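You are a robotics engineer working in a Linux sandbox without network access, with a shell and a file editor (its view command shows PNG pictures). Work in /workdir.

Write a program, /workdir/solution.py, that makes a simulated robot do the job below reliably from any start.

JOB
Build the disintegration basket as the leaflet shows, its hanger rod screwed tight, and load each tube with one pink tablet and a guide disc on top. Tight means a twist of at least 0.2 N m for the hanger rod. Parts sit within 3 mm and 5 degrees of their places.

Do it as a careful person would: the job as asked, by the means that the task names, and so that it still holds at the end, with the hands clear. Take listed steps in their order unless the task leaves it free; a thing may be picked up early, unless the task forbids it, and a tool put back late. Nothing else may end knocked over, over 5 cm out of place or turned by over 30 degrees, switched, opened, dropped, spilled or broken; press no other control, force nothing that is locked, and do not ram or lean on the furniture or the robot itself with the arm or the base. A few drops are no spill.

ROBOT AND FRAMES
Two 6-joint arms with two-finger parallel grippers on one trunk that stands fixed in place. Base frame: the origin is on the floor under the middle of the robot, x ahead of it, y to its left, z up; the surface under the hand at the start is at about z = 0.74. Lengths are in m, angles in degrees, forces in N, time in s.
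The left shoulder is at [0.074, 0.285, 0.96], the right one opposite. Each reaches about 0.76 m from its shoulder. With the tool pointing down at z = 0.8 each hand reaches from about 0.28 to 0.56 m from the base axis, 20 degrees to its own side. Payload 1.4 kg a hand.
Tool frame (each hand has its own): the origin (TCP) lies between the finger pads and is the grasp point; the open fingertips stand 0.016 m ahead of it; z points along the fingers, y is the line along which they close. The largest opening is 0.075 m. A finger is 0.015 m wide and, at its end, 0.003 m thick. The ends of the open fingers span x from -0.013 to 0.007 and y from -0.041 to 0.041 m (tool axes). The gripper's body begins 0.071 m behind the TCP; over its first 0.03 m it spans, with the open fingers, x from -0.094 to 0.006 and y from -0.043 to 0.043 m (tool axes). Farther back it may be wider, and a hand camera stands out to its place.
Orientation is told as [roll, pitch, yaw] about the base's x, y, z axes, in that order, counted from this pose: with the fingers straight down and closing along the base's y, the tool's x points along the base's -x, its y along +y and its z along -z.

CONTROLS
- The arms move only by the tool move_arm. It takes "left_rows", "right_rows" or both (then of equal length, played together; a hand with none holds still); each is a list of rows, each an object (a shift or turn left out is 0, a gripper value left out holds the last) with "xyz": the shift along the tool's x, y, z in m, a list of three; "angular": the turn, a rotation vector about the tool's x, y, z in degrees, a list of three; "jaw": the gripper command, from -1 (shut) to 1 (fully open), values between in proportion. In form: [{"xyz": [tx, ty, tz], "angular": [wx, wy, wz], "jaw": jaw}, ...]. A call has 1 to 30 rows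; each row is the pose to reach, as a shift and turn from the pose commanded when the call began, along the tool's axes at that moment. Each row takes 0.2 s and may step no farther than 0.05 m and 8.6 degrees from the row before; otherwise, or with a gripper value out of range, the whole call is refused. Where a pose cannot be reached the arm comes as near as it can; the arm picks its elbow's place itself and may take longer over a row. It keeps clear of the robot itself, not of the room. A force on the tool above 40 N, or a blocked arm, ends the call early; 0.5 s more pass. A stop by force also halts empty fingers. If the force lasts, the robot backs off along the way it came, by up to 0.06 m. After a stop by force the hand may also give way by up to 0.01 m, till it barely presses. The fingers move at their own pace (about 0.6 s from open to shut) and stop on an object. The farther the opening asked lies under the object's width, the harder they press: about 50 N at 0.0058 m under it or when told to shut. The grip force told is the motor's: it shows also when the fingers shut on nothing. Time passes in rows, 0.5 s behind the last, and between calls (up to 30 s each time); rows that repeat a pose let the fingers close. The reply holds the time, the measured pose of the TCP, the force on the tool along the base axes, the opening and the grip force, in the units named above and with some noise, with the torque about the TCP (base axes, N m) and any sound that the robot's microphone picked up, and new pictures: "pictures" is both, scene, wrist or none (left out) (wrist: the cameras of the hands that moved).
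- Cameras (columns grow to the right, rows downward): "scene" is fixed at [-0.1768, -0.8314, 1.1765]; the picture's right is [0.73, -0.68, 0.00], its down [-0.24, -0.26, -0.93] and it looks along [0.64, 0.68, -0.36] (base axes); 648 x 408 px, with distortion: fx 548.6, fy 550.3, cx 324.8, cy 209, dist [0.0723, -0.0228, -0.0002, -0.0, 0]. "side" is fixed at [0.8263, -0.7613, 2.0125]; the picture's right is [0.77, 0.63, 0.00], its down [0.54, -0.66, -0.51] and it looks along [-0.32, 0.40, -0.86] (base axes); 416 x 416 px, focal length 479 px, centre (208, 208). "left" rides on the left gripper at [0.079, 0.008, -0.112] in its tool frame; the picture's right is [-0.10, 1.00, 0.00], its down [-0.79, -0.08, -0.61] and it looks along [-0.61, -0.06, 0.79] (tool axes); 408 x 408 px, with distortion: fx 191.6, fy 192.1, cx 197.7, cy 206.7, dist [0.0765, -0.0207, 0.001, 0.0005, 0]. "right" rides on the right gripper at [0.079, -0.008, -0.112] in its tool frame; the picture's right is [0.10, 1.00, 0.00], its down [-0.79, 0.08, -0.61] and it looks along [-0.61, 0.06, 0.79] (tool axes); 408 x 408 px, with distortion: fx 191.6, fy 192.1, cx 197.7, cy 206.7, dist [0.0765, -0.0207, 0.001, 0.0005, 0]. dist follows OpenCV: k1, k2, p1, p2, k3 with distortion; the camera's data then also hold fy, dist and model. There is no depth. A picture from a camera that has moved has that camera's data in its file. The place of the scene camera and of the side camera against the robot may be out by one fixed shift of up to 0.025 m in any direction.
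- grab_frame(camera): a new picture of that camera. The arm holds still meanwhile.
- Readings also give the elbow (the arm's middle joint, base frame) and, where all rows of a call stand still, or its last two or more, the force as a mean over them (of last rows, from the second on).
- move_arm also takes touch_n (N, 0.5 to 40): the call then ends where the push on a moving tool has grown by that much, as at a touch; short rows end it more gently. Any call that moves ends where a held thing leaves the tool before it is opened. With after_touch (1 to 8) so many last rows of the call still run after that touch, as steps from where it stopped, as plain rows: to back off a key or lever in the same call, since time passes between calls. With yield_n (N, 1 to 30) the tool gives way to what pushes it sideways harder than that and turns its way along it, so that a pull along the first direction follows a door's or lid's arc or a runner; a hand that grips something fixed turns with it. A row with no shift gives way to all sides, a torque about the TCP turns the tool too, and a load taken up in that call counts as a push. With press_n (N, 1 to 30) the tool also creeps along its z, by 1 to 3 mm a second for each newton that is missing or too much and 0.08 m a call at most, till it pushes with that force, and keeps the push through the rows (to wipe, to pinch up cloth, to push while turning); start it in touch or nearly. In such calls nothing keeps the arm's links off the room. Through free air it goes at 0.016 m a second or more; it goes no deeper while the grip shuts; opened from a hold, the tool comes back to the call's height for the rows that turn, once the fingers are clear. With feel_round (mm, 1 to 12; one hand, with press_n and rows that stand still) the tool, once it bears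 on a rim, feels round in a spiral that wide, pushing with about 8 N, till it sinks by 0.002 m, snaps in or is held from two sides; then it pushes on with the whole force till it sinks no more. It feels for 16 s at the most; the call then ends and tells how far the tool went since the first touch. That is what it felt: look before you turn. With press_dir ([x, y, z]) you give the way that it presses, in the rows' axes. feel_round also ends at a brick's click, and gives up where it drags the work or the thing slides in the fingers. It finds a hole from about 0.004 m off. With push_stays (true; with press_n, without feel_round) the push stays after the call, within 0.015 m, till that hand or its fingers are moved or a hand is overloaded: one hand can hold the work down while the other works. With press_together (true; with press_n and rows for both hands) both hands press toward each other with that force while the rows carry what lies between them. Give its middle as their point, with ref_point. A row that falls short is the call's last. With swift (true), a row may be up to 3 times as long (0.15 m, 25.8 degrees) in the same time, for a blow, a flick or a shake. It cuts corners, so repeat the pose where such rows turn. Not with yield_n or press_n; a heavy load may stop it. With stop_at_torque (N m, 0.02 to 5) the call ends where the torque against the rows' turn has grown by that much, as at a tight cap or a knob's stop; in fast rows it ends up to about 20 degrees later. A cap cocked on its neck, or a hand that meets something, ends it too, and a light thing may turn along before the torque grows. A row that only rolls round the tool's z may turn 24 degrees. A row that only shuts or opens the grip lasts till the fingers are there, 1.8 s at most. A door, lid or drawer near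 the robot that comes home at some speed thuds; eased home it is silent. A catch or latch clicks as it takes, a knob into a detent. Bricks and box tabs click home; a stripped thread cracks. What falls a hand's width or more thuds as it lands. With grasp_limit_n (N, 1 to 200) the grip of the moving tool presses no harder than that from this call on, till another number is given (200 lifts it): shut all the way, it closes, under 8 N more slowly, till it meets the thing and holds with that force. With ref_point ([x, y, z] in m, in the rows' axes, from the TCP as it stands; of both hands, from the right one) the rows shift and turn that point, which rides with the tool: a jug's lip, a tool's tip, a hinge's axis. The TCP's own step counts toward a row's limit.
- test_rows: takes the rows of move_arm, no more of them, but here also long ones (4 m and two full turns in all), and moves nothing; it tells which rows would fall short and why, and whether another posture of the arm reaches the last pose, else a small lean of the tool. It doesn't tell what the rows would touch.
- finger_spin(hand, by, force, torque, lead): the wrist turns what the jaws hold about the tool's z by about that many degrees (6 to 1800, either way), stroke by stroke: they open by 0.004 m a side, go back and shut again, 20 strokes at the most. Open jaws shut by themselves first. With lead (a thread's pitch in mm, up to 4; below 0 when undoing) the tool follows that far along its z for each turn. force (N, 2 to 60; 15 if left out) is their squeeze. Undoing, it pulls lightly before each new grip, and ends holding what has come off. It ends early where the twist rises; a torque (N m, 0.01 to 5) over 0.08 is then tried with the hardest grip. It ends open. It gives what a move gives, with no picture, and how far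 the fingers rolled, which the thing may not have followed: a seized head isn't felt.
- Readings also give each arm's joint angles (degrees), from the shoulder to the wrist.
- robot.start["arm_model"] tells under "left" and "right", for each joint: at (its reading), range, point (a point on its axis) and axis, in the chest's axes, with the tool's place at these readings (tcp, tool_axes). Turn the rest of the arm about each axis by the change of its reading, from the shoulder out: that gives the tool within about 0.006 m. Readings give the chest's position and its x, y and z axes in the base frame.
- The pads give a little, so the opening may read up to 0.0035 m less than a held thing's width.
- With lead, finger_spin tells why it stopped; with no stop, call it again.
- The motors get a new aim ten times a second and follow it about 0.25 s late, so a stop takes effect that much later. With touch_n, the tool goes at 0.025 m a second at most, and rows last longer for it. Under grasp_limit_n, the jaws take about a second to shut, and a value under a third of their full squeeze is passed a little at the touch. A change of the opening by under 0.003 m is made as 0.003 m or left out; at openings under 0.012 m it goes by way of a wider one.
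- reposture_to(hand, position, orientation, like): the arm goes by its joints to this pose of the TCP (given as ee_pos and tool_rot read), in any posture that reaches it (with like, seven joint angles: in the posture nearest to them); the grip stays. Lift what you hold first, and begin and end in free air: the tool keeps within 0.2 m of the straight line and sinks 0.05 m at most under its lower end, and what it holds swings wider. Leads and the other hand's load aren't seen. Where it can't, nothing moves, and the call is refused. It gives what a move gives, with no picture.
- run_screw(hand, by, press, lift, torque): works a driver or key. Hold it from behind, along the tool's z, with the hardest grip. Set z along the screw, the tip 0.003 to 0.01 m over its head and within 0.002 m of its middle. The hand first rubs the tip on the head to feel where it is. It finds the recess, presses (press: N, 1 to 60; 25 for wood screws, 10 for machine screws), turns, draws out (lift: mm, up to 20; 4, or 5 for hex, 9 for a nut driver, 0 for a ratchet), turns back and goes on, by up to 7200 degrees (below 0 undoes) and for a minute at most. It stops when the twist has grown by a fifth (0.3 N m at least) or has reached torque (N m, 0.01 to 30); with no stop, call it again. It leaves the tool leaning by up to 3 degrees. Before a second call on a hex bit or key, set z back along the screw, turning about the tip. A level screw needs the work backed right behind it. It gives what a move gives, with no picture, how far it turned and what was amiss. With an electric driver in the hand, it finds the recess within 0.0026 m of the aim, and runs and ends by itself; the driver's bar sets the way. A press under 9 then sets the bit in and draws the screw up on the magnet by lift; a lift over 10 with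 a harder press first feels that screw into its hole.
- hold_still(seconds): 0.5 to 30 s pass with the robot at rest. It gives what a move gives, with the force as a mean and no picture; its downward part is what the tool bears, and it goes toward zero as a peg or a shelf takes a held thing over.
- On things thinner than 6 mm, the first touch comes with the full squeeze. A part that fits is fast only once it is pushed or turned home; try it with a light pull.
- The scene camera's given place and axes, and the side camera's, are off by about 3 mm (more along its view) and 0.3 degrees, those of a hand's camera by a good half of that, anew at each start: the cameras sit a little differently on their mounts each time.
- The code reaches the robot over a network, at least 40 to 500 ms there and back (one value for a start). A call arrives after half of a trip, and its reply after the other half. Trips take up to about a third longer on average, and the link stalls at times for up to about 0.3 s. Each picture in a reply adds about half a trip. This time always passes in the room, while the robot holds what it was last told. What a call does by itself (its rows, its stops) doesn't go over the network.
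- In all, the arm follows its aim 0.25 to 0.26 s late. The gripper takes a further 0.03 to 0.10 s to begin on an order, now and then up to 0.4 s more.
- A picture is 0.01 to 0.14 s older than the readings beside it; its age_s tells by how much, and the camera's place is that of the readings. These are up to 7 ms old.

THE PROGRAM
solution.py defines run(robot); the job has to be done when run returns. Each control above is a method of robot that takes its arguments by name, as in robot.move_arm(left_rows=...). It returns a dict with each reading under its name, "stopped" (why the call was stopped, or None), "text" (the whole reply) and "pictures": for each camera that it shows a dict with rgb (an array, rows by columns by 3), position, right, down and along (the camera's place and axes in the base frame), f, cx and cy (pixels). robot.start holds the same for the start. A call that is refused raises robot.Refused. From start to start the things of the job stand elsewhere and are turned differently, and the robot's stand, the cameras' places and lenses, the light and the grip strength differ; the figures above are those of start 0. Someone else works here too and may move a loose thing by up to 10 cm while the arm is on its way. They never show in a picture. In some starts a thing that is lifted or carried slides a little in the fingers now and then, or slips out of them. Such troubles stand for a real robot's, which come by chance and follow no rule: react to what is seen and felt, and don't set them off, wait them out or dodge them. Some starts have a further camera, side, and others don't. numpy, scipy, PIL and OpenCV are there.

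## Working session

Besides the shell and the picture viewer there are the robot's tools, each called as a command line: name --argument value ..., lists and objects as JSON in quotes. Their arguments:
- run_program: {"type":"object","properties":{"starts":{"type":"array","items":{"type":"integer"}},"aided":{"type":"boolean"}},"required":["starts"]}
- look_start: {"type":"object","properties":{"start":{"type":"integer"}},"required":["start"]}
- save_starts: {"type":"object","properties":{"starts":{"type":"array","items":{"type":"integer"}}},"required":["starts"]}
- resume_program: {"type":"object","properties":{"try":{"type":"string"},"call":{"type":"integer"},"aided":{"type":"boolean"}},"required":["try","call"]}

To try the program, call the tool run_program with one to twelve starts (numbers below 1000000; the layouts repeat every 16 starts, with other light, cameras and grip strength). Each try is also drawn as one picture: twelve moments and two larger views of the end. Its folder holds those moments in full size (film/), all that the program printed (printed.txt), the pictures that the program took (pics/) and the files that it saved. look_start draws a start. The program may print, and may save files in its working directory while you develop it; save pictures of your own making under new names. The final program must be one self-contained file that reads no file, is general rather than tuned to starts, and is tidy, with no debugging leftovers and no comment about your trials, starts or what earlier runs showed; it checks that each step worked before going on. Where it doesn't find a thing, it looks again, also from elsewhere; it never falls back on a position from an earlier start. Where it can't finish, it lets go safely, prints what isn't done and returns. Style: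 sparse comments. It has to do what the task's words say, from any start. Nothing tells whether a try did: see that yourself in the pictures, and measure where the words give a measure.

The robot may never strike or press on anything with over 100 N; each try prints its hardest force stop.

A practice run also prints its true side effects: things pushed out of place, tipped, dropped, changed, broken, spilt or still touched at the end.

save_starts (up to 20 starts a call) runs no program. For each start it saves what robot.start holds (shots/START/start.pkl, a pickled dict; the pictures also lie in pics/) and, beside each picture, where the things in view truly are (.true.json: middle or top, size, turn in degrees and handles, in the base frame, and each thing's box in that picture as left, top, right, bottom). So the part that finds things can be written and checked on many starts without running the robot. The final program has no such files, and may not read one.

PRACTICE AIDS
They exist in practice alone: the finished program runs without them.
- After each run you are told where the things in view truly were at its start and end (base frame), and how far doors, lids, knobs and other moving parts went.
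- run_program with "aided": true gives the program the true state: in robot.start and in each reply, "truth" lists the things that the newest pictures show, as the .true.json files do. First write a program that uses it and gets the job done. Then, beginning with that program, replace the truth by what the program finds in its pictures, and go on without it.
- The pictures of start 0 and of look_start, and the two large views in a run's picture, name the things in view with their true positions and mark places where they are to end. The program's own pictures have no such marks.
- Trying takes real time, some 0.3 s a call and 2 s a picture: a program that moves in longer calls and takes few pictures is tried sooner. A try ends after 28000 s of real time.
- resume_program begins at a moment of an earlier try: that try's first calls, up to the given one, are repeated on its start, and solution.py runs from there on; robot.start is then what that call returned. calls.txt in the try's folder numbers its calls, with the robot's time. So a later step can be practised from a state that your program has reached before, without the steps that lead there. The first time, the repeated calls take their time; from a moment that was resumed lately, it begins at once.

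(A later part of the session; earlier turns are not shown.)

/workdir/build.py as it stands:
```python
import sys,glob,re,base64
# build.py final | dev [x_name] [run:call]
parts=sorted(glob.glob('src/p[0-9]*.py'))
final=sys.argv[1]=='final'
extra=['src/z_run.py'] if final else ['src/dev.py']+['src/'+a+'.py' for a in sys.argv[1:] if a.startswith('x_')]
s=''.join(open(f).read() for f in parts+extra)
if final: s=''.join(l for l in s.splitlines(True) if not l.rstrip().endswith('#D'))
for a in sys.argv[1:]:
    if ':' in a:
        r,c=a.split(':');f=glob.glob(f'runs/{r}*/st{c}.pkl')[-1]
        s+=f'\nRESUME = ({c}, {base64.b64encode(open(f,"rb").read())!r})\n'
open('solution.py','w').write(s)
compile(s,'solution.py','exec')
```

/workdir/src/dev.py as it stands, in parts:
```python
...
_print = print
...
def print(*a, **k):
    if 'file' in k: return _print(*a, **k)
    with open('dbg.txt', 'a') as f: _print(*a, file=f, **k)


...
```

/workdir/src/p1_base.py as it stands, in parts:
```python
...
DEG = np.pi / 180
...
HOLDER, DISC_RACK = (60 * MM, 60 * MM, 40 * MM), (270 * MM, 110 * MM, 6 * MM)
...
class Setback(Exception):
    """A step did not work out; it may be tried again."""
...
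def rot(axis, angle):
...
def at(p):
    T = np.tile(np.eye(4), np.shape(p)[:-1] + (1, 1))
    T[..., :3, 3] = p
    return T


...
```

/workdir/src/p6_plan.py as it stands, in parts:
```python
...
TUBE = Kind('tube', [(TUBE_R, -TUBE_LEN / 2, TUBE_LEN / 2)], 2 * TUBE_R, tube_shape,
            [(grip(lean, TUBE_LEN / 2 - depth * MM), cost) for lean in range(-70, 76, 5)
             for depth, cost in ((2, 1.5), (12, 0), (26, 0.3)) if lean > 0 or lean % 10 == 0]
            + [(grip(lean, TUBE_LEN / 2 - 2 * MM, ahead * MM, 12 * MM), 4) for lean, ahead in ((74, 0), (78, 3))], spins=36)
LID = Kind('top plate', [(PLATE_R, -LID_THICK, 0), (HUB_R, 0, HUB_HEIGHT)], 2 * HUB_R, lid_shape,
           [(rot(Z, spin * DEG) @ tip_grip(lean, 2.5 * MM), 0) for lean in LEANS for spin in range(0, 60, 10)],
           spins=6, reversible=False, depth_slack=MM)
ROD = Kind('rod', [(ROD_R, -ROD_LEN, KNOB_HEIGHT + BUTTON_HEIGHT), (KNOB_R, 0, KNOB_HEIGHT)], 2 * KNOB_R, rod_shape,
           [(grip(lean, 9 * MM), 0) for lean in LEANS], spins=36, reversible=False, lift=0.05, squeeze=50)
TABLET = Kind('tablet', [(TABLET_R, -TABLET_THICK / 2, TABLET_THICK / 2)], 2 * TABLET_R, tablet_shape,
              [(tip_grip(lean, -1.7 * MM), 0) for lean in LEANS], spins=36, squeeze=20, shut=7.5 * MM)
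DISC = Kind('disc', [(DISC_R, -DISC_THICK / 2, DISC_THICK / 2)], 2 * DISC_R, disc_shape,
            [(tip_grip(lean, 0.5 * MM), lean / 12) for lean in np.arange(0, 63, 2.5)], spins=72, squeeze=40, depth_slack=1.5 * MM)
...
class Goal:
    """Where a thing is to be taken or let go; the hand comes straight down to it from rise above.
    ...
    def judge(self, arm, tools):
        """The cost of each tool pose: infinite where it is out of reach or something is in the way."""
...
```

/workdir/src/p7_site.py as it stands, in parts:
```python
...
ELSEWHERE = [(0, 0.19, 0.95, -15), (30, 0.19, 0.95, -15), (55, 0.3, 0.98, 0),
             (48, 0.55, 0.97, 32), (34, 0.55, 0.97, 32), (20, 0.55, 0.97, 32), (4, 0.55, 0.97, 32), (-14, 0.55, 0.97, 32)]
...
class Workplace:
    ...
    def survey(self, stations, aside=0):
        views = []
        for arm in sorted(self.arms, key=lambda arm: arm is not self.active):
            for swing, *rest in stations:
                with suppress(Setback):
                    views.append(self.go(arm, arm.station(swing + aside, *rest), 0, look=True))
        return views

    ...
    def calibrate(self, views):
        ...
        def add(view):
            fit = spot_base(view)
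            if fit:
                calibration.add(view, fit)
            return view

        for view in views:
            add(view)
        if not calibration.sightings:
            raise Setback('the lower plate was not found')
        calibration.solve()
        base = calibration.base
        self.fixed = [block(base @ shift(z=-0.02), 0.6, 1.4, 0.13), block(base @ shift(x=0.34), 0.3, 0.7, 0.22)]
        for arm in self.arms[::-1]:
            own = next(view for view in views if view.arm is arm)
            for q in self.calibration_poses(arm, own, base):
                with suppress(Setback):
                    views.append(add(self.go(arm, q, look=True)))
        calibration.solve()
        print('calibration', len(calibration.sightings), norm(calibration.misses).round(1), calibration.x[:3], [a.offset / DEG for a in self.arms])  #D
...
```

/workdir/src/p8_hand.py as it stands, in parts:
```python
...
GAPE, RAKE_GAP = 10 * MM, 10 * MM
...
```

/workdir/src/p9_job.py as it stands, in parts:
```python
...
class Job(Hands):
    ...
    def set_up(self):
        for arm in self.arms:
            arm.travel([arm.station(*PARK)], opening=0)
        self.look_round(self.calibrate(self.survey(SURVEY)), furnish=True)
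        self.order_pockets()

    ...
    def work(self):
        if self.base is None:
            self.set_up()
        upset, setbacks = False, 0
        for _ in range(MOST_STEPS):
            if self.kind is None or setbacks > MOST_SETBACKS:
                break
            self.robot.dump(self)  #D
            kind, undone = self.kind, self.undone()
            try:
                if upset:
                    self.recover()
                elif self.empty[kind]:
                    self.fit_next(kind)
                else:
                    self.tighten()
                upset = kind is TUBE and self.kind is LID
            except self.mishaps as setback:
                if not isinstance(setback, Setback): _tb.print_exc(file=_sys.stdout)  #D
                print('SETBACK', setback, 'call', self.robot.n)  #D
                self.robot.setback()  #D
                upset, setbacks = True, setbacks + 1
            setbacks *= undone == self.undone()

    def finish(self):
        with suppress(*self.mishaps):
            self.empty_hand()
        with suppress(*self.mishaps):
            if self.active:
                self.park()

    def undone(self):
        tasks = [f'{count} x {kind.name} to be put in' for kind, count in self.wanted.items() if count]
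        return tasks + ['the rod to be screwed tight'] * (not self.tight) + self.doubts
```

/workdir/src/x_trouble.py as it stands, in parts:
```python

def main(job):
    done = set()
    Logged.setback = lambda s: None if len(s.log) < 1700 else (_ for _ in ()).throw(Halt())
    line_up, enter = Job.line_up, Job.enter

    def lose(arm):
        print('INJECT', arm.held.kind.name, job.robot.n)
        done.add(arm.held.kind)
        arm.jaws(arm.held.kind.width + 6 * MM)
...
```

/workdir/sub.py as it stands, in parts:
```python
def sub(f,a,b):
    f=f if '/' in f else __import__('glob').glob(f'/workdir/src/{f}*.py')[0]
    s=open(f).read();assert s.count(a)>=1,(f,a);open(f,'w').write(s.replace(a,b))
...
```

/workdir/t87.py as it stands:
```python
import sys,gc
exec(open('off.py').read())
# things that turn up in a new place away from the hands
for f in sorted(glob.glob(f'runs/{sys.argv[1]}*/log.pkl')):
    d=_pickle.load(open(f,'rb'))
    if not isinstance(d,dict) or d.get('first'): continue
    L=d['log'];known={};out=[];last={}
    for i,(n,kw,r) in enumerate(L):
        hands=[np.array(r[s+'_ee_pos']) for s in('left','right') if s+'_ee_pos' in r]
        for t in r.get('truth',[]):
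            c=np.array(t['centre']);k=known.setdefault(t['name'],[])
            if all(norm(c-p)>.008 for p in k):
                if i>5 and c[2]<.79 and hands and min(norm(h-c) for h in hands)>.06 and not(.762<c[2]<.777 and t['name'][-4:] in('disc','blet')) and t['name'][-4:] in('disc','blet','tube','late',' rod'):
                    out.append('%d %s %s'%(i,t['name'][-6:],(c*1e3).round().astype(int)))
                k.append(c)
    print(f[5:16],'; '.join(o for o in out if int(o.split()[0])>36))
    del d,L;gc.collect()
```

```bash
cd /workdir; cat src/p5_find.py src/p6_plan.py
```

```text
# ---------------------------------------------------------------- finding things

def balance_colours(views, base):
    """Takes the colour of the bench round the stand as each camera's grey."""
    u, v = grid(np.arange(-0.1, 0.12, 0.01), np.arange(-0.4, 0.4, 0.01))
    points = carry(base, np.c_[u, v, 0 * u + TABLE - PLATE_Z])
    for arm in {view.arm for view in views}:
        own = [view for view in views if view.arm is arm]
        colours = np.vstack([sample(view.rgb, view.pixel(points))[view.shows(points)] for view in own])
        dull = np.ptp(colours, axis=1) < 0.35 * colours.max(1)
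        arm.bench_colour = np.median(colours[dull], 0)
    for view in views:
        for channel in ('colour', 'grey', 'green', 'pink'):
            vars(view).pop(channel, None)


def ring_of(inner, outer, cell):
    half = int(outer / cell)
    radius = np.hypot(*np.mgrid[-half:half + 1, -half:half + 1]) * cell
    return ((radius >= inner) & (radius <= outer)).astype(np.float32)


class Plan:
    """Plan views of a part of the bench, fused from several pictures."""

    CELL = 2 * MM

    def __init__(self, views, frame, near, far, half_width):
        self.views, self.frame = views, frame @ shift(near, -half_width, -frame[2, 3])
        self.shape = int((far - near) / self.CELL), int(2 * half_width / self.CELL)
        self.middle, self.pixels = frame[:3, 3], {}

    def point(self, row, column, z):
        return (self.frame @ shift(row * self.CELL, column * self.CELL, z))[..., :3, 3]

    def cell(self, points):
        return carry(inv(self.frame), np.atleast_2d(points))[..., :2] / self.CELL

    def fuse(self, channel, z):
        """The median of the pictures at a height, of a channel or a function of the view; NaN where none shows it."""
        if z not in self.pixels:
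            cells = np.dstack([*np.indices(self.shape) * self.CELL, np.full(self.shape, z)])
            points = carry(self.frame, cells).astype(np.float32)
            self.pixels[z] = []
            for view in self.views:
                uv = view.pixel(points).astype(np.float32)
                shown = (sample(view.open_sky, uv, cv2.INTER_NEAREST) > 0) & (norm(points - view.eye) < 0.66)
                self.pixels[z].append((uv, shown))
        images = [channel(view) if callable(channel) else getattr(view, channel) for view in self.views]
        stack = np.array([np.where(shown, sample(image, uv), np.nan) for image, (uv, shown) in zip(images, self.pixels[z])])
        stack.sort(0)
        count = (~np.isnan(stack)).sum(0, keepdims=True)
        return sum(np.take_along_axis(stack, k, 0)[0] for k in (np.maximum(count - 1, 0) // 2, count // 2)) / 2

    def peaks(self, score, least, apart):
        score = np.nan_to_num(score, nan=-9)
        rows, columns = np.nonzero((score == ndimage.maximum_filter(score, int(2 * apart / self.CELL) + 1)) & (score > least))
        return sorted(zip(score[rows, columns], rows, columns), reverse=True)

    def rectangles(self, image, length, width, turns, most=1, band=0.012):
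        """Poses on the bench where a rectangle stands out most above its border."""
        half = int((np.hypot(length, width) / 2 + band) / self.CELL)
        u, v = np.mgrid[-half:half + 1, -half:half + 1] * self.CELL
        scores = []
        for turn in turns:
            along, across = u * np.cos(turn) + v * np.sin(turn), v * np.cos(turn) - u * np.sin(turn)
            out = np.maximum(abs(along) - length / 2, abs(across) - width / 2)
            inside, border = (out < 0) & (out > -2 * band), (out > 0) & (out < band)
            scores.append(cv2.filter2D(image, -1, np.float32(inside / inside.sum() - border / border.sum())))
        scores = np.array(scores)
        return [at(self.point(row, column, TABLE)) @ rot(Z, bearing(self.frame[:3, 0]) + turns[scores[:, row, column].argmax()])
                for _, row, column in self.peaks(scores.max(0), 0.03, 0.03)[:most]]

    def patches(self, mask, least):
        """Rectangles (pose, length, width) round the parts of a mask that are wider than least, the largest first."""
        mask = cv2.morphologyEx(mask.astype(np.uint8), cv2.MORPH_OPEN, ring_of(0, least / 2, self.CELL).astype(np.uint8))
        contours = cv2.findContours(mask, cv2.RETR_EXTERNAL, cv2.CHAIN_APPROX_NONE)[0]
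        for contour in sorted(contours, key=cv2.contourArea, reverse=True):
            (row, column), size, turn = cv2.minAreaRect(contour[..., ::-1].copy())
            yield (at(self.point(row, column, TABLE)) @ rot(Z, bearing(self.frame[:3, 0]) + turn * DEG),
                   *(np.array(size) + 1) * self.CELL)

    def mean_over(self, image, inner, outer):
        """The mean over a ring round each cell."""
        ring = ring_of(inner, outer, self.CELL)
        return cv2.filter2D(image, -1, ring / ring.sum())


def lying(place, direction):
    return at(place) @ rot(Z, direction) @ rot(Y, np.pi / 2)


def best_views(views, place, most=6):
    return sorted((view for view in views if view.shows(place)[0]), key=lambda view: norm(view.eye - place))[:most]


def find_tubes(plan):
    layers = [np.nan_to_num(plan.fuse('green', TABLE + z)) for z in (0.013, 0.04, 0.066)]
    tints = [plan.mean_over(layer, 0, 9 * MM) for layer in layers]
    rims = []
    for z in (0, 0.008):
        top = np.nan_to_num(plan.fuse('grey', TABLE + TUBE_LEN + z), nan=1)
        rims.append(plan.mean_over(top, 10.5 * MM, 13.5 * MM) - np.maximum(plan.mean_over(top, 5 * MM, 8 * MM), plan.mean_over(top, 16 * MM, 19 * MM)))
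    peaks = plan.peaks(np.min(tints, 0), 0.016, 0.015)[:20] + plan.peaks(np.max(rims, 0) * (np.median(tints, 0) > 0.012), 0.04, 0.015)[:12]
    guesses = [(at(plan.point(row, column, TABLE + TUBE_LEN / 2 + 2 * MM)), slack(15, 4, 0.5, 0.01)) for _, row, column in peaks]
    low = plan.mean_over(layers[0], 0, 7 * MM)
    turns = np.arange(0, 180, 10) * DEG

    def moved(along, across, turn):
        row, column = carry(rot(Z, turn), np.array([[along, across, 0]]))[0, :2] / plan.CELL
        return cv2.warpAffine(low, np.array([[1, 0, -column], [0, 1, -row]]), low.shape[::-1])

    flat = np.array([np.minimum.reduce([moved(along, 0, turn) for along in (-0.029, -0.01, 0.01, 0.029)])
                     - sum(np.maximum(moved(0, across, turn), 0) for across in (-0.024, 0.024)) / 2 for turn in turns])
    for _, row, column in plan.peaks(flat.max(0), 0.018, 0.02)[:12]:
        direction = bearing(plan.frame[:3, 0]) + turns[flat[:, row, column].argmax()]
        guesses.append((lying(plan.point(row, column, TABLE + TUBE_R), direction), np.array([2, 10, 10, 140, 30, 0.1]) * MM))
    return [Fit(best_views(plan.views, guess[:3, 3]), tube_shape, guess, room, (6, 4, 3, 2, 1.5))
            for guess, room in guesses if best_views(plan.views, guess[:3, 3])]


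def find_tablets(plan, floor=TABLE):
    pink = np.fmax.reduce([plan.fuse('pink', floor + z) for z in (0.004, 0.011, 0.018)])
    pink = np.nan_to_num(pink)
    score = plan.mean_over(pink, 0, 4 * MM) - plan.mean_over(np.maximum(pink, 0), 14 * MM, 18 * MM)
    fits = []
    for _, row, column in plan.peaks(score, 0.1, 0.008)[:20]:
        place = plan.point(row, column, floor + 0.006)
        if best_views(plan.views, place):
            fits.append(Fit(best_views(plan.views, place), tablet_shape, at(place), slack(10, 6, 1, 0.01), (5, 3, 2, 1.5)))
    return fits


def find_discs(plan):
    fits = []
    for z in (TABLE + 0.0235, TABLE + DISC_THICK):
        grey = np.nan_to_num(plan.fuse('grey', z), nan=1)
        brightest = cv2.dilate(plan.mean_over(grey, 0, 3 * MM), ring_of(20 * MM, 23 * MM, plan.CELL).astype(np.uint8))
        for _, row, column in plan.peaks(plan.mean_over(grey, 0, 9 * MM) - brightest, 0.15, 0.012)[:14]:
            place = plan.point(row, column, z - DISC_THICK / 2)
            if best_views(plan.views, place):
                fits.append(Fit(best_views(plan.views, place), disc_shape, at(place), slack(6, 1.5, 0.5, 0.01), (3, 2, 1.5)))
    return fits


def find_lid(plan):
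    fits = []
    grey = np.nan_to_num(plan.fuse('grey', TABLE + LID_THICK), nan=1)
    places = plan.point(*np.indices(plan.shape), TABLE)
    grey[norm((places - plan.middle)[..., :2]) < 0.065] = 0.7
    for _ in range(3):
        _, row, column, turn = match_plate(grey, plan.CELL, 11 * MM)
        guess = at(plan.point(row, column, TABLE + LID_THICK)) @ rot(Z, bearing(plan.frame[:3, 0]) + turn)
        grey[norm((places - guess[:3, 3])[..., :2]) < PLATE_R] = 0.7
        if best_views(plan.views, guess[:3, 3]):
            fits.append(Fit(best_views(plan.views, guess[:3, 3]), lid_shape, guess, slack(6, 2, 1, 6)))
    return fits


def find_disc_rack(plan, discs):
    """The dark rack under the row of discs."""
    dark = -np.clip(np.nan_to_num(plan.fuse('grey', TABLE + 0.004), nan=1), 0.5, 1.05)
    guesses = plan.rectangles(dark, *DISC_RACK[:2], np.arange(0, 180, 3) * DEG, 3)
    if len(discs) > 1:
        a, b = max(itertools.combinations(discs, 2), key=lambda pair: norm(pair[0] - pair[1]))
        guesses += [at([*(a + b)[:2] / 2, TABLE]) @ rot(Z, bearing(a - b)) @ shift(y=side * RAIL_OFFSET) for side in (-1, 1)]
    fits = [Fit(best_views(plan.views, guess[:3, 3]), box_shape(DISC_RACK), guess @ shift(z=DISC_RACK[2] / 2), slack(4, 1, 0.1, 3), (3, 2, 1.5))
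            for guess in guesses if best_views(plan.views, guess[:3, 3])]
    best = max(fits, key=lambda fit: fit.quality + 0.1 * sum(norm(disc - fit.place) < 0.13 for disc in discs), default=None)
    return best and at([*best.place[:2], TABLE]) @ rot(Z, bearing(best.pose[:3, 0]))


def find_leaflet_foot(plan):
    """The middle of the leaflet's lower edge, with x pointing behind it."""
    grey = np.clip(np.nan_to_num(plan.fuse('grey', TABLE + 0.003), nan=1), 0.9, 1.5)
    grey[:int(plan.cell(plan.middle)[0, 0] + 0.06 / plan.CELL)] = 1
    u, v = np.mgrid[-110:111, -110:111] * plan.CELL
    best = (0, 0, 0, 0)
    for turn in np.arange(-30, 30.1, 1.5) * DEG:
        behind, along = u * np.cos(turn) + v * np.sin(turn), v * np.cos(turn) - u * np.sin(turn)
        step = np.sign(behind) * (abs(behind) < 0.012) * (abs(along) < 0.21)
        _, score, _, (column, row) = cv2.minMaxLoc(cv2.filter2D(grey, -1, np.float32(step / abs(step).sum())))
        best = max(best, (score, row, column, turn))
    return at(plan.point(best[1], best[2], TABLE)) @ rot(Z, bearing(plan.frame[:3, 0]) + best[3]) if best[0] > 0.06 else None


def find_holder(plan):
    top = np.nan_to_num(plan.fuse('grey', TABLE + HOLDER[2]), nan=1)
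    foot = np.nan_to_num(plan.fuse('grey', TABLE + 0.004), nan=1)
    grey = np.clip(np.maximum(top, foot), 0.5, 1.1)
    block = plan.mean_over(grey, 0.05, 0.065) - plan.mean_over(grey, 0, 0.026)
    hole = np.minimum(plan.mean_over(top, 0.011, 0.02), 0.85) - plan.mean_over(top, 0, 0.005)
    away = norm((plan.point(*np.indices(plan.shape), TABLE) - plan.middle)[..., :2])
    fits = []
    for _, row, column in plan.peaks((np.minimum(hole, 0.4 * block) + 0.2 * hole) * (away > 0.1) * (away < 0.45), 0.02, 0.015)[:16]:
        guess = at(plan.point(row, column, TABLE + HOLDER[2] / 2))
        views = best_views(plan.views, guess[:3, 3], 5)
        fits += [Fit(views, box_shape(HOLDER), guess @ rot(Z, turn), slack(4, 1, 0.1, 10), (3, 2, 1.5))
                 for turn in np.arange(0, 90, 15) * DEG if views]
    return fits


# ---------------------------------------------------------------- what stands on the bench

class Solid:
    """A box about its middle, or a cylinder along its z. One that does not bear only marks room to keep out of."""

    def __init__(self, pose, size, is_round=False, bears=True):
        self.pose, self.half, self.is_round, self.bears = pose, np.array(size) / 2, is_round, bears

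    def distance(self, points):
        local = abs((points - self.pose[:3, 3]) @ self.pose[:3, :3])
        x, y, z = local[..., 0] - self.half[0], local[..., 1] - self.half[1], local[..., 2] - self.half[2]
        if self.is_round:
            x, y = np.hypot(local[..., 0], local[..., 1]) - self.half[0], -1.
        outside = np.sqrt(np.maximum(x, 0) ** 2 + np.maximum(y, 0) ** 2 + np.maximum(z, 0) ** 2)
        return outside + np.minimum(np.maximum(np.maximum(x, y), z), 0)


def block(foot, length, width, height, bears=True):
    return Solid(foot @ shift(z=height / 2), (length, width, height), bears=bears)


def post(foot, radius, height):
    return Solid(foot @ shift(z=height / 2), (2 * radius, 2 * radius, height), True)


def clearance(solids, tools, balls, far=0.03):
    """For each tool pose, the smallest gap (up to far) between balls that ride on it and the bench or the solids."""
    points = carry(tools, balls[:, :3])
    gap = np.minimum((points[..., 2] - balls[:, 3]).min(-1) - TABLE, far)
    for group in np.array_split(np.argsort(balls[:, 2]), min(4, len(balls))):
        middle = balls[group, :3].mean(0)
        bound = (norm(balls[group, :3] - middle) + balls[group, 3]).max()
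        middles = carry(tools, middle[None])[..., 0, :]
        for solid in solids:
            near = solid.distance(middles) < bound + gap
            if near.any():
                gap[near] = np.minimum(gap[near], (solid.distance(points[near][:, group]) - balls[group, 3]).min(-1))
    return gap


def sight_room(solids, place, toward):
    """How widely the line of sight that leaves a place in some direction passes the solids."""
    line = place + unit(toward)[..., None, :] * np.arange(0.025, 0.09, 0.008)[:, None]
    return np.minimum.reduce([solid.distance(line).min(-1) for solid in solids])


def grip(lean, height, ahead=0., deep=9 * MM):
    """The tool in a thing's frame: the point (ahead, deep) of the fingers lies on the thing's axis at this height."""
    return shift(z=height) @ facing(0, lean * DEG) @ shift(-ahead, 0, -deep)


def tip_grip(lean, lowest):
    """A grip with the lowest corner of the fingers at a given height, and near the thing's axis."""
    beside = min(1.4 / np.tan(2 * max(lean, 1) * DEG), 7) * MM
    return shift(-beside, 0, lowest) @ grip(lean, 0, 7 * MM, 15 * MM)


class Kind:
    """A kind of part: its cylinders (radius, bottom, top), how it looks, and the grips that suit it, each with a cost.
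    The jaws close on it to shut at the least, so that a tablet on its edge is not crushed."""

    def __init__(self, name, parts, width, shape, grips, spins=24, reversible=True, lift=0.035, squeeze=25, shut=0.,
                 depth_slack=0.15 * MM):
        self.name, self.parts, self.width, self.shape = name, parts, width, shape
        self.lift, self.squeeze, self.shut, self.depth_slack = lift, squeeze, shut, depth_slack
        self.apart = 0.05 if not reversible else 0.85 * width
        self.bottom, self.top = min(low for _, low, _ in parts), max(high for _, _, high in parts)
        self.turn_slack = (3 if self.top - self.bottom > 0.02 else 1) * DEG
        self.grips, self.grip_costs = map(np.array, zip(*grips))
        self.turns = rot(Z, np.arange(spins) * 2 * np.pi / spins)
        if reversible:
            self.turns = np.vstack([self.turns, rot(X, np.pi) @ self.turns])
        rings = [circle((0, 0, z), radius, 8 + 10 * (radius > 0.02), np.zeros(3))[0] for radius, low, high in parts
                 for z in np.linspace(low, high, int((high - low) / 0.02) + 2)]
        self.balls = np.pad(np.vstack(rings), ((0, 0), (0, 1)))

    def solids(self, pose):
        return [post(pose @ shift(z=low), radius, high - low) for radius, low, high in self.parts]


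LEANS = range(0, 61, 5)
TUBE = Kind('tube', [(TUBE_R, -TUBE_LEN / 2, TUBE_LEN / 2)], 2 * TUBE_R, tube_shape,
            [(grip(lean, TUBE_LEN / 2 - depth * MM), cost) for lean in range(-70, 76, 5)
             for depth, cost in ((2, 1.5), (12, 0), (26, 0.3)) if lean > 0 or lean % 10 == 0]
            + [(grip(lean, TUBE_LEN / 2 - 2 * MM, ahead * MM, 12 * MM), 4) for lean, ahead in ((74, 0), (78, 3))], spins=36)
LID = Kind('top plate', [(PLATE_R, -LID_THICK, 0), (HUB_R, 0, HUB_HEIGHT)], 2 * HUB_R, lid_shape,
           [(rot(Z, spin * DEG) @ tip_grip(lean, 2.5 * MM), 0) for lean in LEANS for spin in range(0, 60, 10)],
           spins=6, reversible=False, depth_slack=MM)
ROD = Kind('rod', [(ROD_R, -ROD_LEN, KNOB_HEIGHT + BUTTON_HEIGHT), (KNOB_R, 0, KNOB_HEIGHT)], 2 * KNOB_R, rod_shape,
           [(grip(lean, 9 * MM), 0) for lean in LEANS], spins=36, reversible=False, lift=0.05, squeeze=50)
TABLET = Kind('tablet', [(TABLET_R, -TABLET_THICK / 2, TABLET_THICK / 2)], 2 * TABLET_R, tablet_shape,
              [(tip_grip(lean, -1.7 * MM), 0) for lean in LEANS], spins=36, squeeze=20, shut=7.5 * MM)
DISC = Kind('disc', [(DISC_R, -DISC_THICK / 2, DISC_THICK / 2)], 2 * DISC_R, disc_shape,
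            [(tip_grip(lean, 0.5 * MM), lean / 12) for lean in np.arange(0, 63, 2.5)], spins=72, squeeze=40, depth_slack=1.5 * MM)


class Thing:
    def __init__(self, kind, pose, merit=1.):
        self.kind, self.pose, self.merit = kind, pose, merit
        self.in_lee = None  # whether the basket, once it stands, puts it out of easy reach

    @property
    def place(self):
        return self.pose[:3, 3]

    @property
    def solids(self):
        return self.kind.solids(self.pose)


def furniture(plan, base, things):
    """The stand, the racks, the leaflet and other blocks on the bench."""
    foot = base @ shift(z=TABLE - PLATE_Z)
    solids = [block(foot, 0.14, 0.14, 0.012), block(foot, 0.112, 0.112, 0.019), post(foot, PLATE_R, PLATE_Z - TABLE),
              post(base, 0.004, 0.016)]
    for pose, length, width in itertools.islice(plan.patches(plan.fuse(lambda view: np.float32(is_blue(view.colour)), TABLE + 0.008) > 0.5, 0.04), 1):
        solids += [block(pose, length, width, 0.008), block(pose, length - 0.045, width - 0.045, 0.015, False)]
    discs = [thing.place for thing in things if thing.kind is DISC]
    rack = find_disc_rack(plan, discs)
    if rack is not None:
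        rail = RAIL_OFFSET * np.sign(sum(np.sign((disc - rack[:3, 3]) @ rack[:3, 1]) for disc in discs) + 0.5)
        solids += [block(rack, *DISC_RACK), block(rack @ shift(y=rail), DISC_RACK[0], 0.017, 0.014),
                   block(rack @ shift(y=-rail), DISC_RACK[0], 0.012, 0.014)]
    leaflet = find_leaflet_foot(plan)
    if leaflet is not None:
        solids.append(block(leaflet @ rot(Y, 28 * DEG) @ shift(0.1, 0, -0.01), 0.2, 0.45, 0.32, False))
    places = plan.point(*np.indices(plan.shape), TABLE)
    dark = cv2.morphologyEx(np.uint8(plan.fuse('grey', TABLE + 0.004) < 0.76), cv2.MORPH_CLOSE, np.ones((7, 7))) > 0
    dark &= (np.minimum.reduce([solid.distance(places) for solid in solids]) > 0.03) & (abs(carry(inv(foot), places)[..., 0]) < 0.19)
    blocks = [block(pose, length, width, 0.1, False) for pose, length, width in plan.patches(dark, 0.04) if max(length, width) > 0.11]
    solids += [solid for solid in blocks if all(solid.distance(thing.place) > 0 for thing in things)]
    return solids


# ---------------------------------------------------------------- planning

BODY = [block(shift(-0.02), 0.32, 0.44, 1.4), block(shift(), 0.325, 0.87, 0.92),
        *(post(shift(0.06, y), 0.075, 1.01) for y in (-0.3, 0.3))]
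FOREARM_BALLS = np.array([[0, 0, -z, 0.04] for z in (0, 0.05, 0.1)])


def stretch_cost(q):
    """High where the elbow is nearly straight, and the arm follows its aim badly."""
    return (20 * DEG / (q[..., 2] - ELBOW_BEND)) ** 1.5


class Goal:
    """Where a thing is to be taken or let go; the hand comes straight down to it from rise above.
    After failures, other postures are preferred."""

    def __init__(self, kind, pose, solids, rise, gape, sight_cost=0, failures=0):
        self.kind, self.pose, self.solids, self.rise, self.gape = kind, pose, solids, rise, gape
        self.sight_cost = sight_cost
        self.whim, self.taste = min(2 * failures, 4), np.random.default_rng(failures).normal(0, 1.5, 6)
        self.tables = {}

    def judge(self, arm, tools):
        """The cost of each tool pose: infinite where it is out of reach or something is in the way."""
        costs = np.full(len(tools), np.inf)
        q, q_above = arm.solve(tools), arm.solve(shift(z=self.rise) @ tools)
        which = np.flatnonzero(~np.isnan(q + q_above).any(-1))
        hand = hand_balls(self.kind.width + self.gape)
        solids = self.solids + BODY
        which = which[clearance(solids + self.kind.solids(self.pose), tools[which], hand, 0.001) > 0.5 * MM]
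        shut = hand_balls(max(self.kind.width + min(self.gape, -1.5 * MM), 0))
        which = which[clearance(self.solids, tools[which], shut, 0.001) > 0.5 * MM]
        hand = np.vstack([hand, shut[shut[:, 0] == FINGERTIP[0]]])
        lifts = shift(z=np.r_[0.006, np.arange(0.025, self.rise + 0.015, 0.025)])
        gap = clearance(solids, lifts[:, None] @ tools[which], hand, 0.012).min(0)
        body_gap = clearance(solids, lifts[:, None] @ tools[which], PALM, 0.025).min(0)
        body_gap = np.minimum(body_gap, clearance(self.solids, arm.root @ link_frames(q[which])[1], FOREARM_BALLS))
        q, stretch = q[which], np.maximum(stretch_cost(q), stretch_cost(q_above))[which]
        eye = (tools[which] @ arm.mount)[:, :3, 3] - self.pose[:3, 3]
        cost = (0.008 / np.maximum(gap, 1e-4) + 0.02 / np.maximum(body_gap, 1e-4) + stretch
                + (abs(q[:, 4:]) / [1.3, 1.7]).sum(1) ** 2 + 2 * np.maximum(0.5 - unit(eye)[:, 2], 0) / 0.3)
        cost += self.sight_cost * np.clip(1.5 - 2.5 * sight_room(solids, self.pose[:3, 3], eye) / self.kind.width, 0, 1)
        cost += self.whim * np.cos(q @ self.taste) ** 2
        costs[which] = np.where((gap > 1 * MM) & (body_gap > 4 * MM), cost, np.inf)
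        return costs

    def options(self, arm, grips):
        """For each grip, the lowest cost and the tool pose that has it."""
        tools = self.pose @ self.kind.turns[None] @ grips[:, None]
        costs = self.judge(arm, tools.reshape(-1, 4, 4)).reshape(tools.shape[:2])
        return costs.min(1), tools[np.arange(len(grips)), costs.argmin(1)]

    def table(self, arm):
        if arm not in self.tables:
            self.tables[arm] = self.options(arm, self.kind.grips)
        return self.tables[arm]


def best_leg(arms, start, end):
    """The best way to carry a thing from one goal to another in one grip."""
    legs = []
    for arm in arms:
        (there, picks), (back, places) = start.table(arm), end.table(arm)
        costs = there + back + start.kind.grip_costs
        k = costs.argmin()
        legs.append(SimpleNamespace(cost=costs[k], arm=arm, pick=picks[k], place=places[k], end=end))
    return min(legs, key=lambda leg: leg.cost)


def first_leg(arms, start, end, rests):
    """The first leg of the cheapest journey, which may set the thing down once or twice to take it anew."""
    best = best_leg(arms, start, end)
    cost, stop_cost = best.cost, 6
    if cost > 14:
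        firsts = [leg for leg in (best_leg(arms, start, rest) for rest in rests) if leg.cost < np.inf]
        lasts = [(best_leg(arms, rest, end).cost, rest) for rest in rests]
        for leg in firsts:
            onward = min(last + (0 if rest is leg.end else stop_cost + best_leg(arms, leg.end, rest).cost)
                         for last, rest in lasts)
            if leg.cost + stop_cost + onward < cost:
                best, cost = leg, leg.cost + stop_cost + onward
    return best if cost < np.inf else None


def odd_leg(arms, start, rests, random):
    """The best leg to a rest among many grips that lie a little beside the usual ones, if there is any."""
    beside = random.uniform([-3 * MM, 0, -4.5 * MM, 0, -3 * DEG, 0], [3 * MM, 0, 0, 0, 3 * DEG, 0], (2500, 6))
    grips = rot(Z, random.uniform(0, 10 * DEG, len(beside))) @ random.choice(start.kind.grips, len(beside)) @ twist(beside)
    legs = []
    for arm in arms:
        there, picks = start.options(arm, grips)
        there += norm(beside[:, :3]) / MM
        best = np.argsort(there)[:20]
        for rest in rests:
            back, places = rest.options(arm, grips[best])
            legs += [SimpleNamespace(cost=there[k] + cost, arm=arm, pick=picks[k], place=place, end=rest)
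                     for k, cost, place in zip(best, back, places) if there[k] + cost < np.inf]
    return min(legs, key=lambda leg: leg.cost, default=None)


def free_spots(arms, solids, base, count=4):
    """Open places on the bench in easy reach of an arm."""
    u, v = grid(np.arange(-0.18, 0.1, 0.015), np.arange(-0.45, 0.45, 0.015))
    places = carry(base, np.c_[u, v, 0 * u + TABLE - PLATE_Z])
    room = np.minimum.reduce([solid.distance(places) for solid in solids + BODY])
    reach = np.array([norm((places - arm.root[:3, 3])[:, :2]) for arm in arms])
    merit = np.minimum(room, 0.08) - 0.4 * np.maximum(abs(reach - 0.38).min(0) - 0.05, 0) - 0.03 * reach.max(0)
    spots = []
    for k in np.argsort(-merit):
        if len(spots) < count and room[k] > 0.03 and all(norm(places[k] - spot) > 0.09 for spot in spots):
            spots.append(places[k])
    return spots


def rests_for(kind, spots, solids):
    """Ways to set a thing down for a new grip."""
    height = -kind.bottom
    poses = [at(spot) @ shift(z=height + drop) for spot in spots for drop in ((0, 0.009) if height < 0.006 else (0,))]
    if kind is TUBE:
        poses += [lying(spot + [0, 0, TUBE_R], turn * DEG) for spot in spots for turn in range(0, 180, 30)]
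    return [Goal(kind, pose, solids, kind.lift, 0.01) for pose in poses
            if min(solid.distance(carry(pose, kind.balls[:, :3])).min() for solid in solids) > 0.012]
```

```bash
cd /workdir; cat sub.py; cat src/x_trouble.py; cat d.sh; cat > e.py <<'EOF'
from sub import *
sub('p7','''        if not calibration.sightings:
            raise Setback('the lower plate was not found')''','''        if not calibration.sightings:
            views += map(add, self.survey(ELSEWHERE))
        if not calibration.sightings:
            raise Setback('the lower plate was not found')''')
sub('p9','''        if self.base is None:
            self.set_up()
        upset,''','''        upset,''')
EOF
python e.py
cat > src/z_run.py <<'EOF'


def run(robot):
    job = Job(robot)
    try:
        job.set_up()
        job.work()
    except Exception as error:
        print('Stopped:', error)
    job.finish()
    print('Not done: ' + '; '.join(job.undone()) if job.undone() else 'The basket is built and loaded.')
EOF
sed -i 's/^def main(job):$/def main(job):\n    if job.base is None: job.set_up()/' src/dev.py; grep -n -A5 "^def main" src/dev.py
```

```text
def sub(f,a,b):
    f=f if '/' in f else __import__('glob').glob(f'/workdir/src/{f}*.py')[0]
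    s=open(f).read();assert s.count(a)>=1,(f,a);open(f,'w').write(s.replace(a,b))
def between(f,a,b,new):
    f=f if '/' in f else __import__('glob').glob(f'/workdir/src/{f}*.py')[0]
    s=open(f).read();i=s.index(a);j=s.index(b,i) if b else len(s);open(f,'w').write(s[:i]+new+s[j:])


def main(job):
    done = set()
    Logged.setback = lambda s: None if len(s.log) < 1700 else (_ for _ in ()).throw(Halt())
    line_up, enter = Job.line_up, Job.enter

    def lose(arm):
        print('INJECT', arm.held.kind.name, job.robot.n)
        done.add(arm.held.kind)
        arm.jaws(arm.held.kind.width + 6 * MM)
        raise Setback('injected')

    def new_line_up(self, leg, pose, see_seat, over, within=0.8 * MM):
        tool = line_up(self, leg, pose, see_seat, over, within)
        arm, kind = leg.arm, leg.arm.held.kind
        if kind not in done and self.on_base(pose[:3, 3]):
            if kind is LID or (kind is TUBE and len(self.empty[TUBE]) == 3):
                lose(arm)
            if kind in (TABLET, DISC) and len(self.empty[kind]) == 5:
                out = (pose - self.base)[:3, 3] * [1, 1, 0]
                aside = rot(Z, 30 * DEG)[:3, :3] @ unit(out) * (0.041 if kind is TABLET else 0.035) - out
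                arm.creep(at(aside) @ over @ tool)
                arm.creep(at(aside) @ shift(z=-0.003) @ over @ tool)
                lose(arm)
        return tool

    def new_enter(self, leg, *a):
        tool = enter(self, leg, *a)
        if leg.arm.held.kind is ROD and ROD not in done:
            lose(leg.arm)
        return tool

    Job.line_up, Job.enter = new_line_up, new_enter
    job.work()
    job.finish()
    _print('undone', job.undone())
#!/bin/bash
# d.sh run: setbacks and disc summary
for r in runs/$1*; do echo ${r#runs/}; grep -E "SETB|FETCH|DRAG|  hole|  wipe" $r/dbg.txt | cut -c1-${2:-110}
grep -E "^DISC|touch|stir|eased" -h $r/dbg.txt | awk '/DISC/{printf " | %s L%s ", $2,$(NF-2)} /touch|eased/{match($0,/\] -?[0-9.]+ \[/); printf "%s%s ", substr($1,1,1), substr($0,RSTART+2,RLENGTH-4)} /stir/{printf "."} END{print ""}'; done
64:def main(job):
65-    if job.base is None: job.set_up()
66-    job.work()
67-    job.finish()
68-    _print('undone', job.undone())
69-
```

```bash
cd /workdir; cat > src/x_moved.py <<'EOF'


def main(job):
    done = set()
    pick = Job.pick
    SIZES = {TUBE: 0.035, LID: 0.05, ROD: 0.04, TABLET: 0.02, DISC: 0.015}

    def new_pick(self, thing, leg):
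        kind = thing.kind
        if kind not in done and kind is self.kind and len(self.empty[kind]) in (1, 4):
            for turn in range(0, 360, 30):
                d = rot(Z, turn * DEG)[:3, 0] * SIZES[kind]
                solids = [s for s in self.solids(thing) if kind is not ROD or s.half[0] != HOLDER[0] / 2]
                if Goal(kind, at(d) @ thing.pose, solids, kind.lift, GAPE).judge(leg.arm, (at(d) @ leg.pick)[None])[0] < np.inf:
                    print('INJECT', kind.name, thing.place * 1e3, d * 1e3, self.robot.n)
                    done.add(kind)
                    thing.pose, leg.pick = at(d) @ thing.pose, at(d) @ leg.pick
                    self.failures[-1] = kind, thing.place
                    if kind is ROD:
                        self.holder.pose = at(d) @ self.holder.pose
                    break
        return pick(self, thing, leg)

    Job.pick = new_pick
    job.set_up()
    job.work()
    job.finish()
    _print('undone', job.undone())
EOF
python build.py dev x_moved
```

```text
(no output)
```

run_program --starts '[101]' --aided true

```text
start 101: the program ran to its end; ended at 2915 s after 1344 calls; force stops 0; side effects: none; picture: runs/042_start101/film.png
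truly, at the start (base frame, m): basket tube middle [0.432, 0.055, 0.779], turned 114.0 degrees; pink test tablet middle [0.371, -0.474, 0.743], turned 2.0 degrees; guide disc middle [0.553, -0.216, 0.759], turned -94.0 degrees; basket tube middle [0.708, 0.024, 0.753], turned -176.0 degrees; pink test tablet middle [0.474, -0.058, 0.746], turned -90.0 degrees; guide disc middle [0.55, -0.262, 0.759], turned -94.0 degrees; basket tube middle [0.664, -0.142, 0.779], turned 58.0 degrees; pink test tablet middle [0.714, -0.255, 0.743], turned 175.0 degrees; guide disc middle [0.547, -0.308, 0.759], turned -94.0 degrees; basket tube middle [0.738, 0.158, 0.753], turned -53.0 degrees; pink test tablet middle [0.371, -0.235, 0.743], turned 53.0 degrees; guide disc middle [0.544, -0.354, 0.759], turned -94.0 degrees; basket tube middle [0.577, 0.341, 0.779], turned -168.0 degrees; pink test tablet middle [0.406, -0.365, 0.743], turned -32.0 degrees; guide disc middle [0.54, -0.4, 0.759], turned -94.0 degrees; basket tube middle [0.373, -0.09, 0.779], turned 16.0 degrees
truly, at the end (base frame, m): basket tube middle [0.549, -0.029, 0.799], turned 114.0 degrees; pink test tablet middle [0.55, -0.028, 0.763], turned 43.0 degrees; guide disc middle [0.576, -0.075, 0.771], turned -31.0 degrees; basket tube middle [0.55, -0.091, 0.799], turned -17.0 degrees; guide disc middle [0.522, -0.075, 0.771], turned -74.0 degrees; basket tube middle [0.523, -0.044, 0.799], turned 76.0 degrees; pink test tablet middle [0.578, -0.043, 0.763], turned -166.0 degrees; guide disc middle [0.576, -0.044, 0.771], turned -75.0 degrees; basket tube middle [0.576, -0.044, 0.799], turned 132.0 degrees; guide disc middle [0.55, -0.09, 0.771], turned -6.0 degrees; basket tube middle [0.523, -0.075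, 0.799], turned 131.0 degrees; pink test tablet middle [0.55, -0.089, 0.763], turned -12.0 degrees; guide disc middle [0.523, -0.043, 0.771], turned -112.0 degrees; basket tube middle [0.576, -0.075, 0.799], turned 5.0 degrees; pink test tablet middle [0.524, -0.075, 0.763], turned 95.0 degrees; guide disc middle [0.549, -0.028, 0.771], turned -80.0 degrees
undone []
```

```bash
cd /workdir; grep -E -A2 "INJECT|SETB" runs/042_start101/dbg.txt | grep -v -E "glide|  go " | cut -c1-160; python build.py dev
```

```text
SETBACK the tube is not where it was call 106
DUMP 106
--
INJECT tube [432.01  53.91 778.84] [35.  0.  0.] 319
--
SETBACK the tube is not where it was call 323
DUMP 323
--
INJECT top plate [468.89 267.33 749.22] [50.  0.  0.] 595
  sight top plate 0.12 23 [ 2.31  1.   -0.22] 0.0
SETBACK the top plate is not where it was call 596
DUMP 596
--
INJECT rod [ 651.9  -272.46  830.  ] [ 0. 40.  0.] 648
--
SETBACK the rod was missed call 666
DUMP 666
--
INJECT tablet [ 370.35 -235.01  743.09] [20.  0.  0.] 876
  sight tablet 0.0 0 [0. 0. 0.] 0.0
SETBACK the tablet is not where it was call 878
DUMP 878
--
INJECT disc [ 542.94 -354.65  758.91] [15.  0.  0.] 1181
  sight disc 0.21 6 [ 2.3  -1.16  0.82] 0.2
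SETBACK the disc is not where it was call 1182
DUMP 1182
```

```bash
cd /workdir; awk '/INJECT rod/,/SETBACK the rod/' runs/042_start101/dbg.txt | grep -v glide | cut -c1-160; echo; grep -B14 -A28 "call 106" runs/042_start101/dbg.txt | grep -v -E "glide|  go " | cut -c1-260; grep -E "^tube" runs/042_start101/dbg.txt | head -3 | cut -c1-260; python t87.py 042
```

```text
INJECT rod [ 651.9  -272.46  830.  ] [ 0. 40.  0.] 648
  go left 1 -43 -15 [ 240.  398. 1000.] [ 30.  -5. 106.  80.   0.   0.]
  go right 1 -14 -6 [ 647. -232.  896.] [ 7. 59. 40. 47.  4.  6.]
  sight rod 0.25 37 [3.06 1.94 0.62] -1.1
  sight rod 0.33 49 [-1.4   0.05 -1.21] -1.1
  tips 84.4975782432507 [-0.25 -0.45 -0.55]
  width 0.0 26.6
SETBACK the rod was missed call 666

tube [(0.7, 664, -143, 778), (0.64, 708, 23, 752), (0.62, 579, 341, 778), (0.61, 373, -90, 778), (0.56, 432, 54, 779), (0.55, 740, 158, 752), (0.22, 607, 347, 749), (0.22, 784, -200, 783), (0.22, 786, -228, 779)]
top plate [(0.93, 469, 267, 749), (0.16, 587, -337, 748)]
rod [(0.82, 652, -272, 759), (0.42, 912, -286, 760), (0.32, 514, -224, 759), (0.25, 817, -264, 760), (0.22, 511, -406, 759)]
tablet [(1.0, 348, -412, 743), (1.0, 405, -365, 742), (1.0, 369, -474, 742), (0.86, 370, -235, 744), (0.67, 475, -66, 746), (0.43, 714, -255, 743)]
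disc [(0.93, 546, -309, 758), (0.93, 543, -354, 758), (0.91, 550, -263, 758), (0.91, 540, -400, 757), (0.89, 537, -447, 757), (0.86, 553, -217, 758), (0.36, 714, -4, 744)]
DUMP 101
TUBE 4 [739.7  158.12 752.9 ] None call 101
FETCH tube [739.7  158.12 752.9 ] ('left', 14.1, 44, 49) call 101
  sight tube 0.35 31 [ 1.76 -0.84  0.81] -0.9
  sight tube 0.27 24 [-0.14 -0.64 -1.23] -0.3
SETBACK the tube is not where it was call 106
DUMP 106
  rim 0 0.12 True
  rim 1 0.15 True
  rim 2 0.24 True
  rim 3 0.11 True
  rim 4 0.0 True
  rim 5 0.08 True
tube [(0.77, 664, -143, 778), (0.68, 579, 341, 778), (0.65, 373, -90, 778), (0.63, 709, 22, 752), (0.69, 741, 157, 752), (0.55, 432, 54, 778)]
top plate [(0.9, 469, 267, 749)]
rod [(0.87, 652, -272, 759), (0.39, 909, -276, 761), (0.36, 858, -273, 761)]
tablet [(1.0, 405, -365, 742), (0.98, 371, -235, 743), (0.98, 349, -412, 742), (0.97, 369, -475, 742), (0.75, 475, -66, 746), (0.61, 713, -256, 743)]
disc [(0.96, 540, -401, 757), (0.94, 543, -355, 757), (0.93, 552, -217, 759), (0.92, 537, -447, 757), (0.9, 549, -263, 758), (0.9, 546, -309, 758), (0.29, 800, -307, 745)]
--
  load [11.  1.] [-0.01 -0.02 -0.34] [ 0.02  0.23 -0.02]
  load [9.   0.82] [-0.   -0.03  0.08] [ 0.01  0.15 -0.03]
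DUMP 1068
TABLET 5 [ 369.65 -180.34  743.25] ('right', 5.8, True, 30, 30) call 1068
  sight tablet 0.89 25 [-2.72  0.87 -0.54] 1.1
  sight tablet 0.79 22 [-0.07 -0.51 -0.37] 1.1
  tips -0.3760114087940662 [-0.16 -1.25 -1.7 ]
  width 0.011 24.1
  load [4.   0.57] [-0.    0.01  0.64] [ 0.01 -0.03 -0.  ]
  top plate 0.71 144 [ 0.35  0.22 -0.59] [-0.09  0.13 -0.99]
  top plate 0.8 145 [ 0.47  0.27 -1.24] [-0.09  0.07 -1.03]
  top plate 0.54 67 [ 0.39 -0.34  0.06] [0.   0.02 1.3 ]
tube [(0.67, 663, -143, 778), (0.66, 579, 341, 778), (0.6, 373, -90, 778), (0.57, 709, 22, 753), (0.53, 740, 157, 753), (0.47, 432, 54, 778)]
tube [(0.79, 664, -143, 778), (0.68, 579, 341, 778), (0.68, 372, -90, 779), (0.67, 740, 157, 752), (0.65, 709, 22, 752), (0.56, 432, 54, 778)]
tube [(0.7, 664, -143, 778), (0.64, 708, 23, 752), (0.62, 579, 341, 778), (0.61, 373, -90, 778), (0.56, 432, 54, 779), (0.55, 740, 158, 752), (0.22, 607, 347, 749), (0.22, 784, -200, 783), (0.22, 786, -228, 779)]
042_start10 
```

```bash
cd /workdir; grep -E "^tablet|^TABLET|FETCH|DRAG|SETB" runs/042_start101/dbg.txt | cut -c1-220; cat t87.py; uptime; nproc
```

```text
tablet [(0.98, 405, -365, 743), (0.97, 371, -235, 744), (0.92, 369, -474, 742), (0.92, 348, -412, 742), (0.46, 713, -256, 744), (0.45, 475, -59, 746)]
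DRAG tablet [474.92 -58.72 743.05] 79 6.349317875737279 ('right', array([-16.67,  24.94,   0.  ]), array([ 26.76,  51.03,  82.11,  31.03, -19.71, -45.57]), 25)
FETCH tablet [474.92 -58.72 743.05] None call 36
tablet [(0.99, 371, -235, 743), (0.99, 405, -366, 743), (0.97, 369, -474, 742), (0.96, 348, -412, 742), (0.74, 474, -63, 746), (0.6, 714, -257, 743)]
FETCH tablet [ 713.54 -256.53  743.24] None call 69
DRAG tablet [ 713.54 -256.53  743.24] 0 inf ()
FETCH tablet [ 713.54 -256.53  743.24] None call 69
DRAG tablet [ 713.54 -256.53  743.24] 0 inf ()
DRAG tablet [474.49 -63.39 743.04] 77 6.137560682043648 ('right', array([-16.67,  24.94,   0.  ]), array([ 27.45,  47.01,  90.85,  19.05, -12.13, -24.  ]), 26)
FETCH tablet [474.49 -63.39 743.04] None call 69
tablet [(1.0, 348, -412, 743), (1.0, 405, -365, 742), (1.0, 369, -474, 742), (0.86, 370, -235, 744), (0.67, 475, -66, 746), (0.43, 714, -255, 743)]
FETCH tube [739.7  158.12 752.9 ] ('left', 14.1, 44, 49) call 101
SETBACK the tube is not where it was call 106
tablet [(1.0, 405, -365, 742), (0.98, 371, -235, 743), (0.98, 349, -412, 742), (0.97, 369, -475, 742), (0.75, 475, -66, 746), (0.61, 713, -256, 743)]
FETCH tube [740.61 156.93 752.91] ('left', 14.7, 42, 53) call 123
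FETCH tube [708.95  22.45 752.28] ('left', 12.7, 33, 13) call 150
SETBACK the tube is not where it was call 323
tablet [(1.0, 349, -412, 742), (1.0, 371, -235, 743), (0.99, 369, -474, 742), (0.98, 405, -365, 743), (0.71, 474, -66, 746)]
tablet [(0.91, 348, -412, 741), (0.9, 405, -366, 742), (0.9, 369, -475, 741), (0.85, 371, -235, 742), (0.71, 474, -66, 746)]
tablet [(1.0, 370, -235, 743), (0.98, 405, -365, 743), (0.96, 348, -412, 743), (0.95, 369, -474, 742), (0.76, 474, -66, 746), (0.62, 713, -256, 743)]
SETBACK the top plate is not where it was call 596
tablet [(1.0, 348, -411, 743), (1.0, 405, -364, 743), (0.95, 370, -474, 743), (0.92, 370, -235, 744), (0.78, 474, -66, 747), (0.52, 714, -256, 743)]
SETBACK the rod was missed call 666
tablet [(1.0, 369, -475, 741), (0.98, 405, -365, 743), (0.97, 370, -235, 743), (0.95, 348, -412, 742), (0.77, 475, -66, 746), (0.57, 713, -256, 743)]
TABLET 2 [ 348.12 -412.08  743.15] ('right', 4.6, True, 30, 30) call 823
TABLET 3 [ 405.18 -365.4   743.16] ('right', 5.1, True, 30, 30) call 850
TABLET 1 [ 370.35 -235.01  743.09] ('right', 5.2, True, 30, 30) call 876
SETBACK the tablet is not where it was call 878
tablet [(0.99, 370, -235, 743), (0.98, 370, -474, 742), (0.8, 474, -66, 746), (0.78, 714, -256, 743)]
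TABLET 1 [ 370.38 -234.89  743.11] ('right', 5.2, True, 30, 30) call 894
TABLET 0 [ 369.58 -474.28  743.21] ('right', 5.6, True, 30, 30) call 920
TABLET 4 [474.45 -66.11 743.22] None call 947
DRAG tablet [474.45 -66.11 743.22] 80 6.811637811350208 ('left', array([-16.67,  24.94,   0.  ]), array([-50.78,  54.18,  85.72,   3.94, -20.49,  27.52]), 41)
FETCH tablet [474.45 -66.11 743.22] None call 947
tablet [(0.99, 460, -65, 744), (0.63, 714, -256, 742)]
TABLET 4 [459.83 -65.4  743.08] ('right', 6.9, True, 35, 35) call 979
TABLET 5 [ 713.92 -256.38  743.13] None call 1005
DRAG tablet [ 713.92 -256.38  743.13] 25 10.751962425371632 ('right', array([-33.33,  49.89,   0.  ]), array([ 12.88,  85.07,  29.36,  23.34,  25.37, -40.93]), 49)
FETCH tablet [ 713.92 -256.38  743.13] None call 1005
tablet [(0.48, 714, -256, 742)]
TABLET 5 [ 713.65 -256.05  743.2 ] None call 1037
FETCH tablet [ 713.65 -256.05  743.2 ] ('right', 11.0, 42, 42) call 1037
TABLET 5 [ 369.65 -180.34  743.25] ('right', 5.8, True, 30, 30) call 1068
SETBACK the disc is not where it was call 1182
import sys,gc
exec(open('off.py').read())
# things that turn up in a new place away from the hands
for f in sorted(glob.glob(f'runs/{sys.argv[1]}*/log.pkl')):
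    d=_pickle.load(open(f,'rb'))
    if not isinstance(d,dict) or d.get('first'): continue
    L=d['log'];known={};out=[];last={}
    for i,(n,kw,r) in enumerate(L):
        hands=[np.array(r[s+'_ee_pos']) for s in('left','right') if s+'_ee_pos' in r]
        for t in r.get('truth',[]):
            c=np.array(t['centre']);k=known.setdefault(t['name'],[])
            if all(norm(c-p)>.008 for p in k):
                if i>5 and c[2]<.79 and hands and min(norm(h-c) for h in hands)>.06 and not(.762<c[2]<.777 and t['name'][-4:] in('disc','blet')) and t['name'][-4:] in('disc','blet','tube','late',' rod'):
                    out.append('%d %s %s'%(i,t['name'][-6:],(c*1e3).round().astype(int)))
                k.append(c)
    print(f[5:16],'; '.join(o for o in out if int(o.split()[0])>36))
    del d,L;gc.collect()
 11:39:42 up 12:55,  0 users,  load average: 0.00, 0.05, 0.07
2
```

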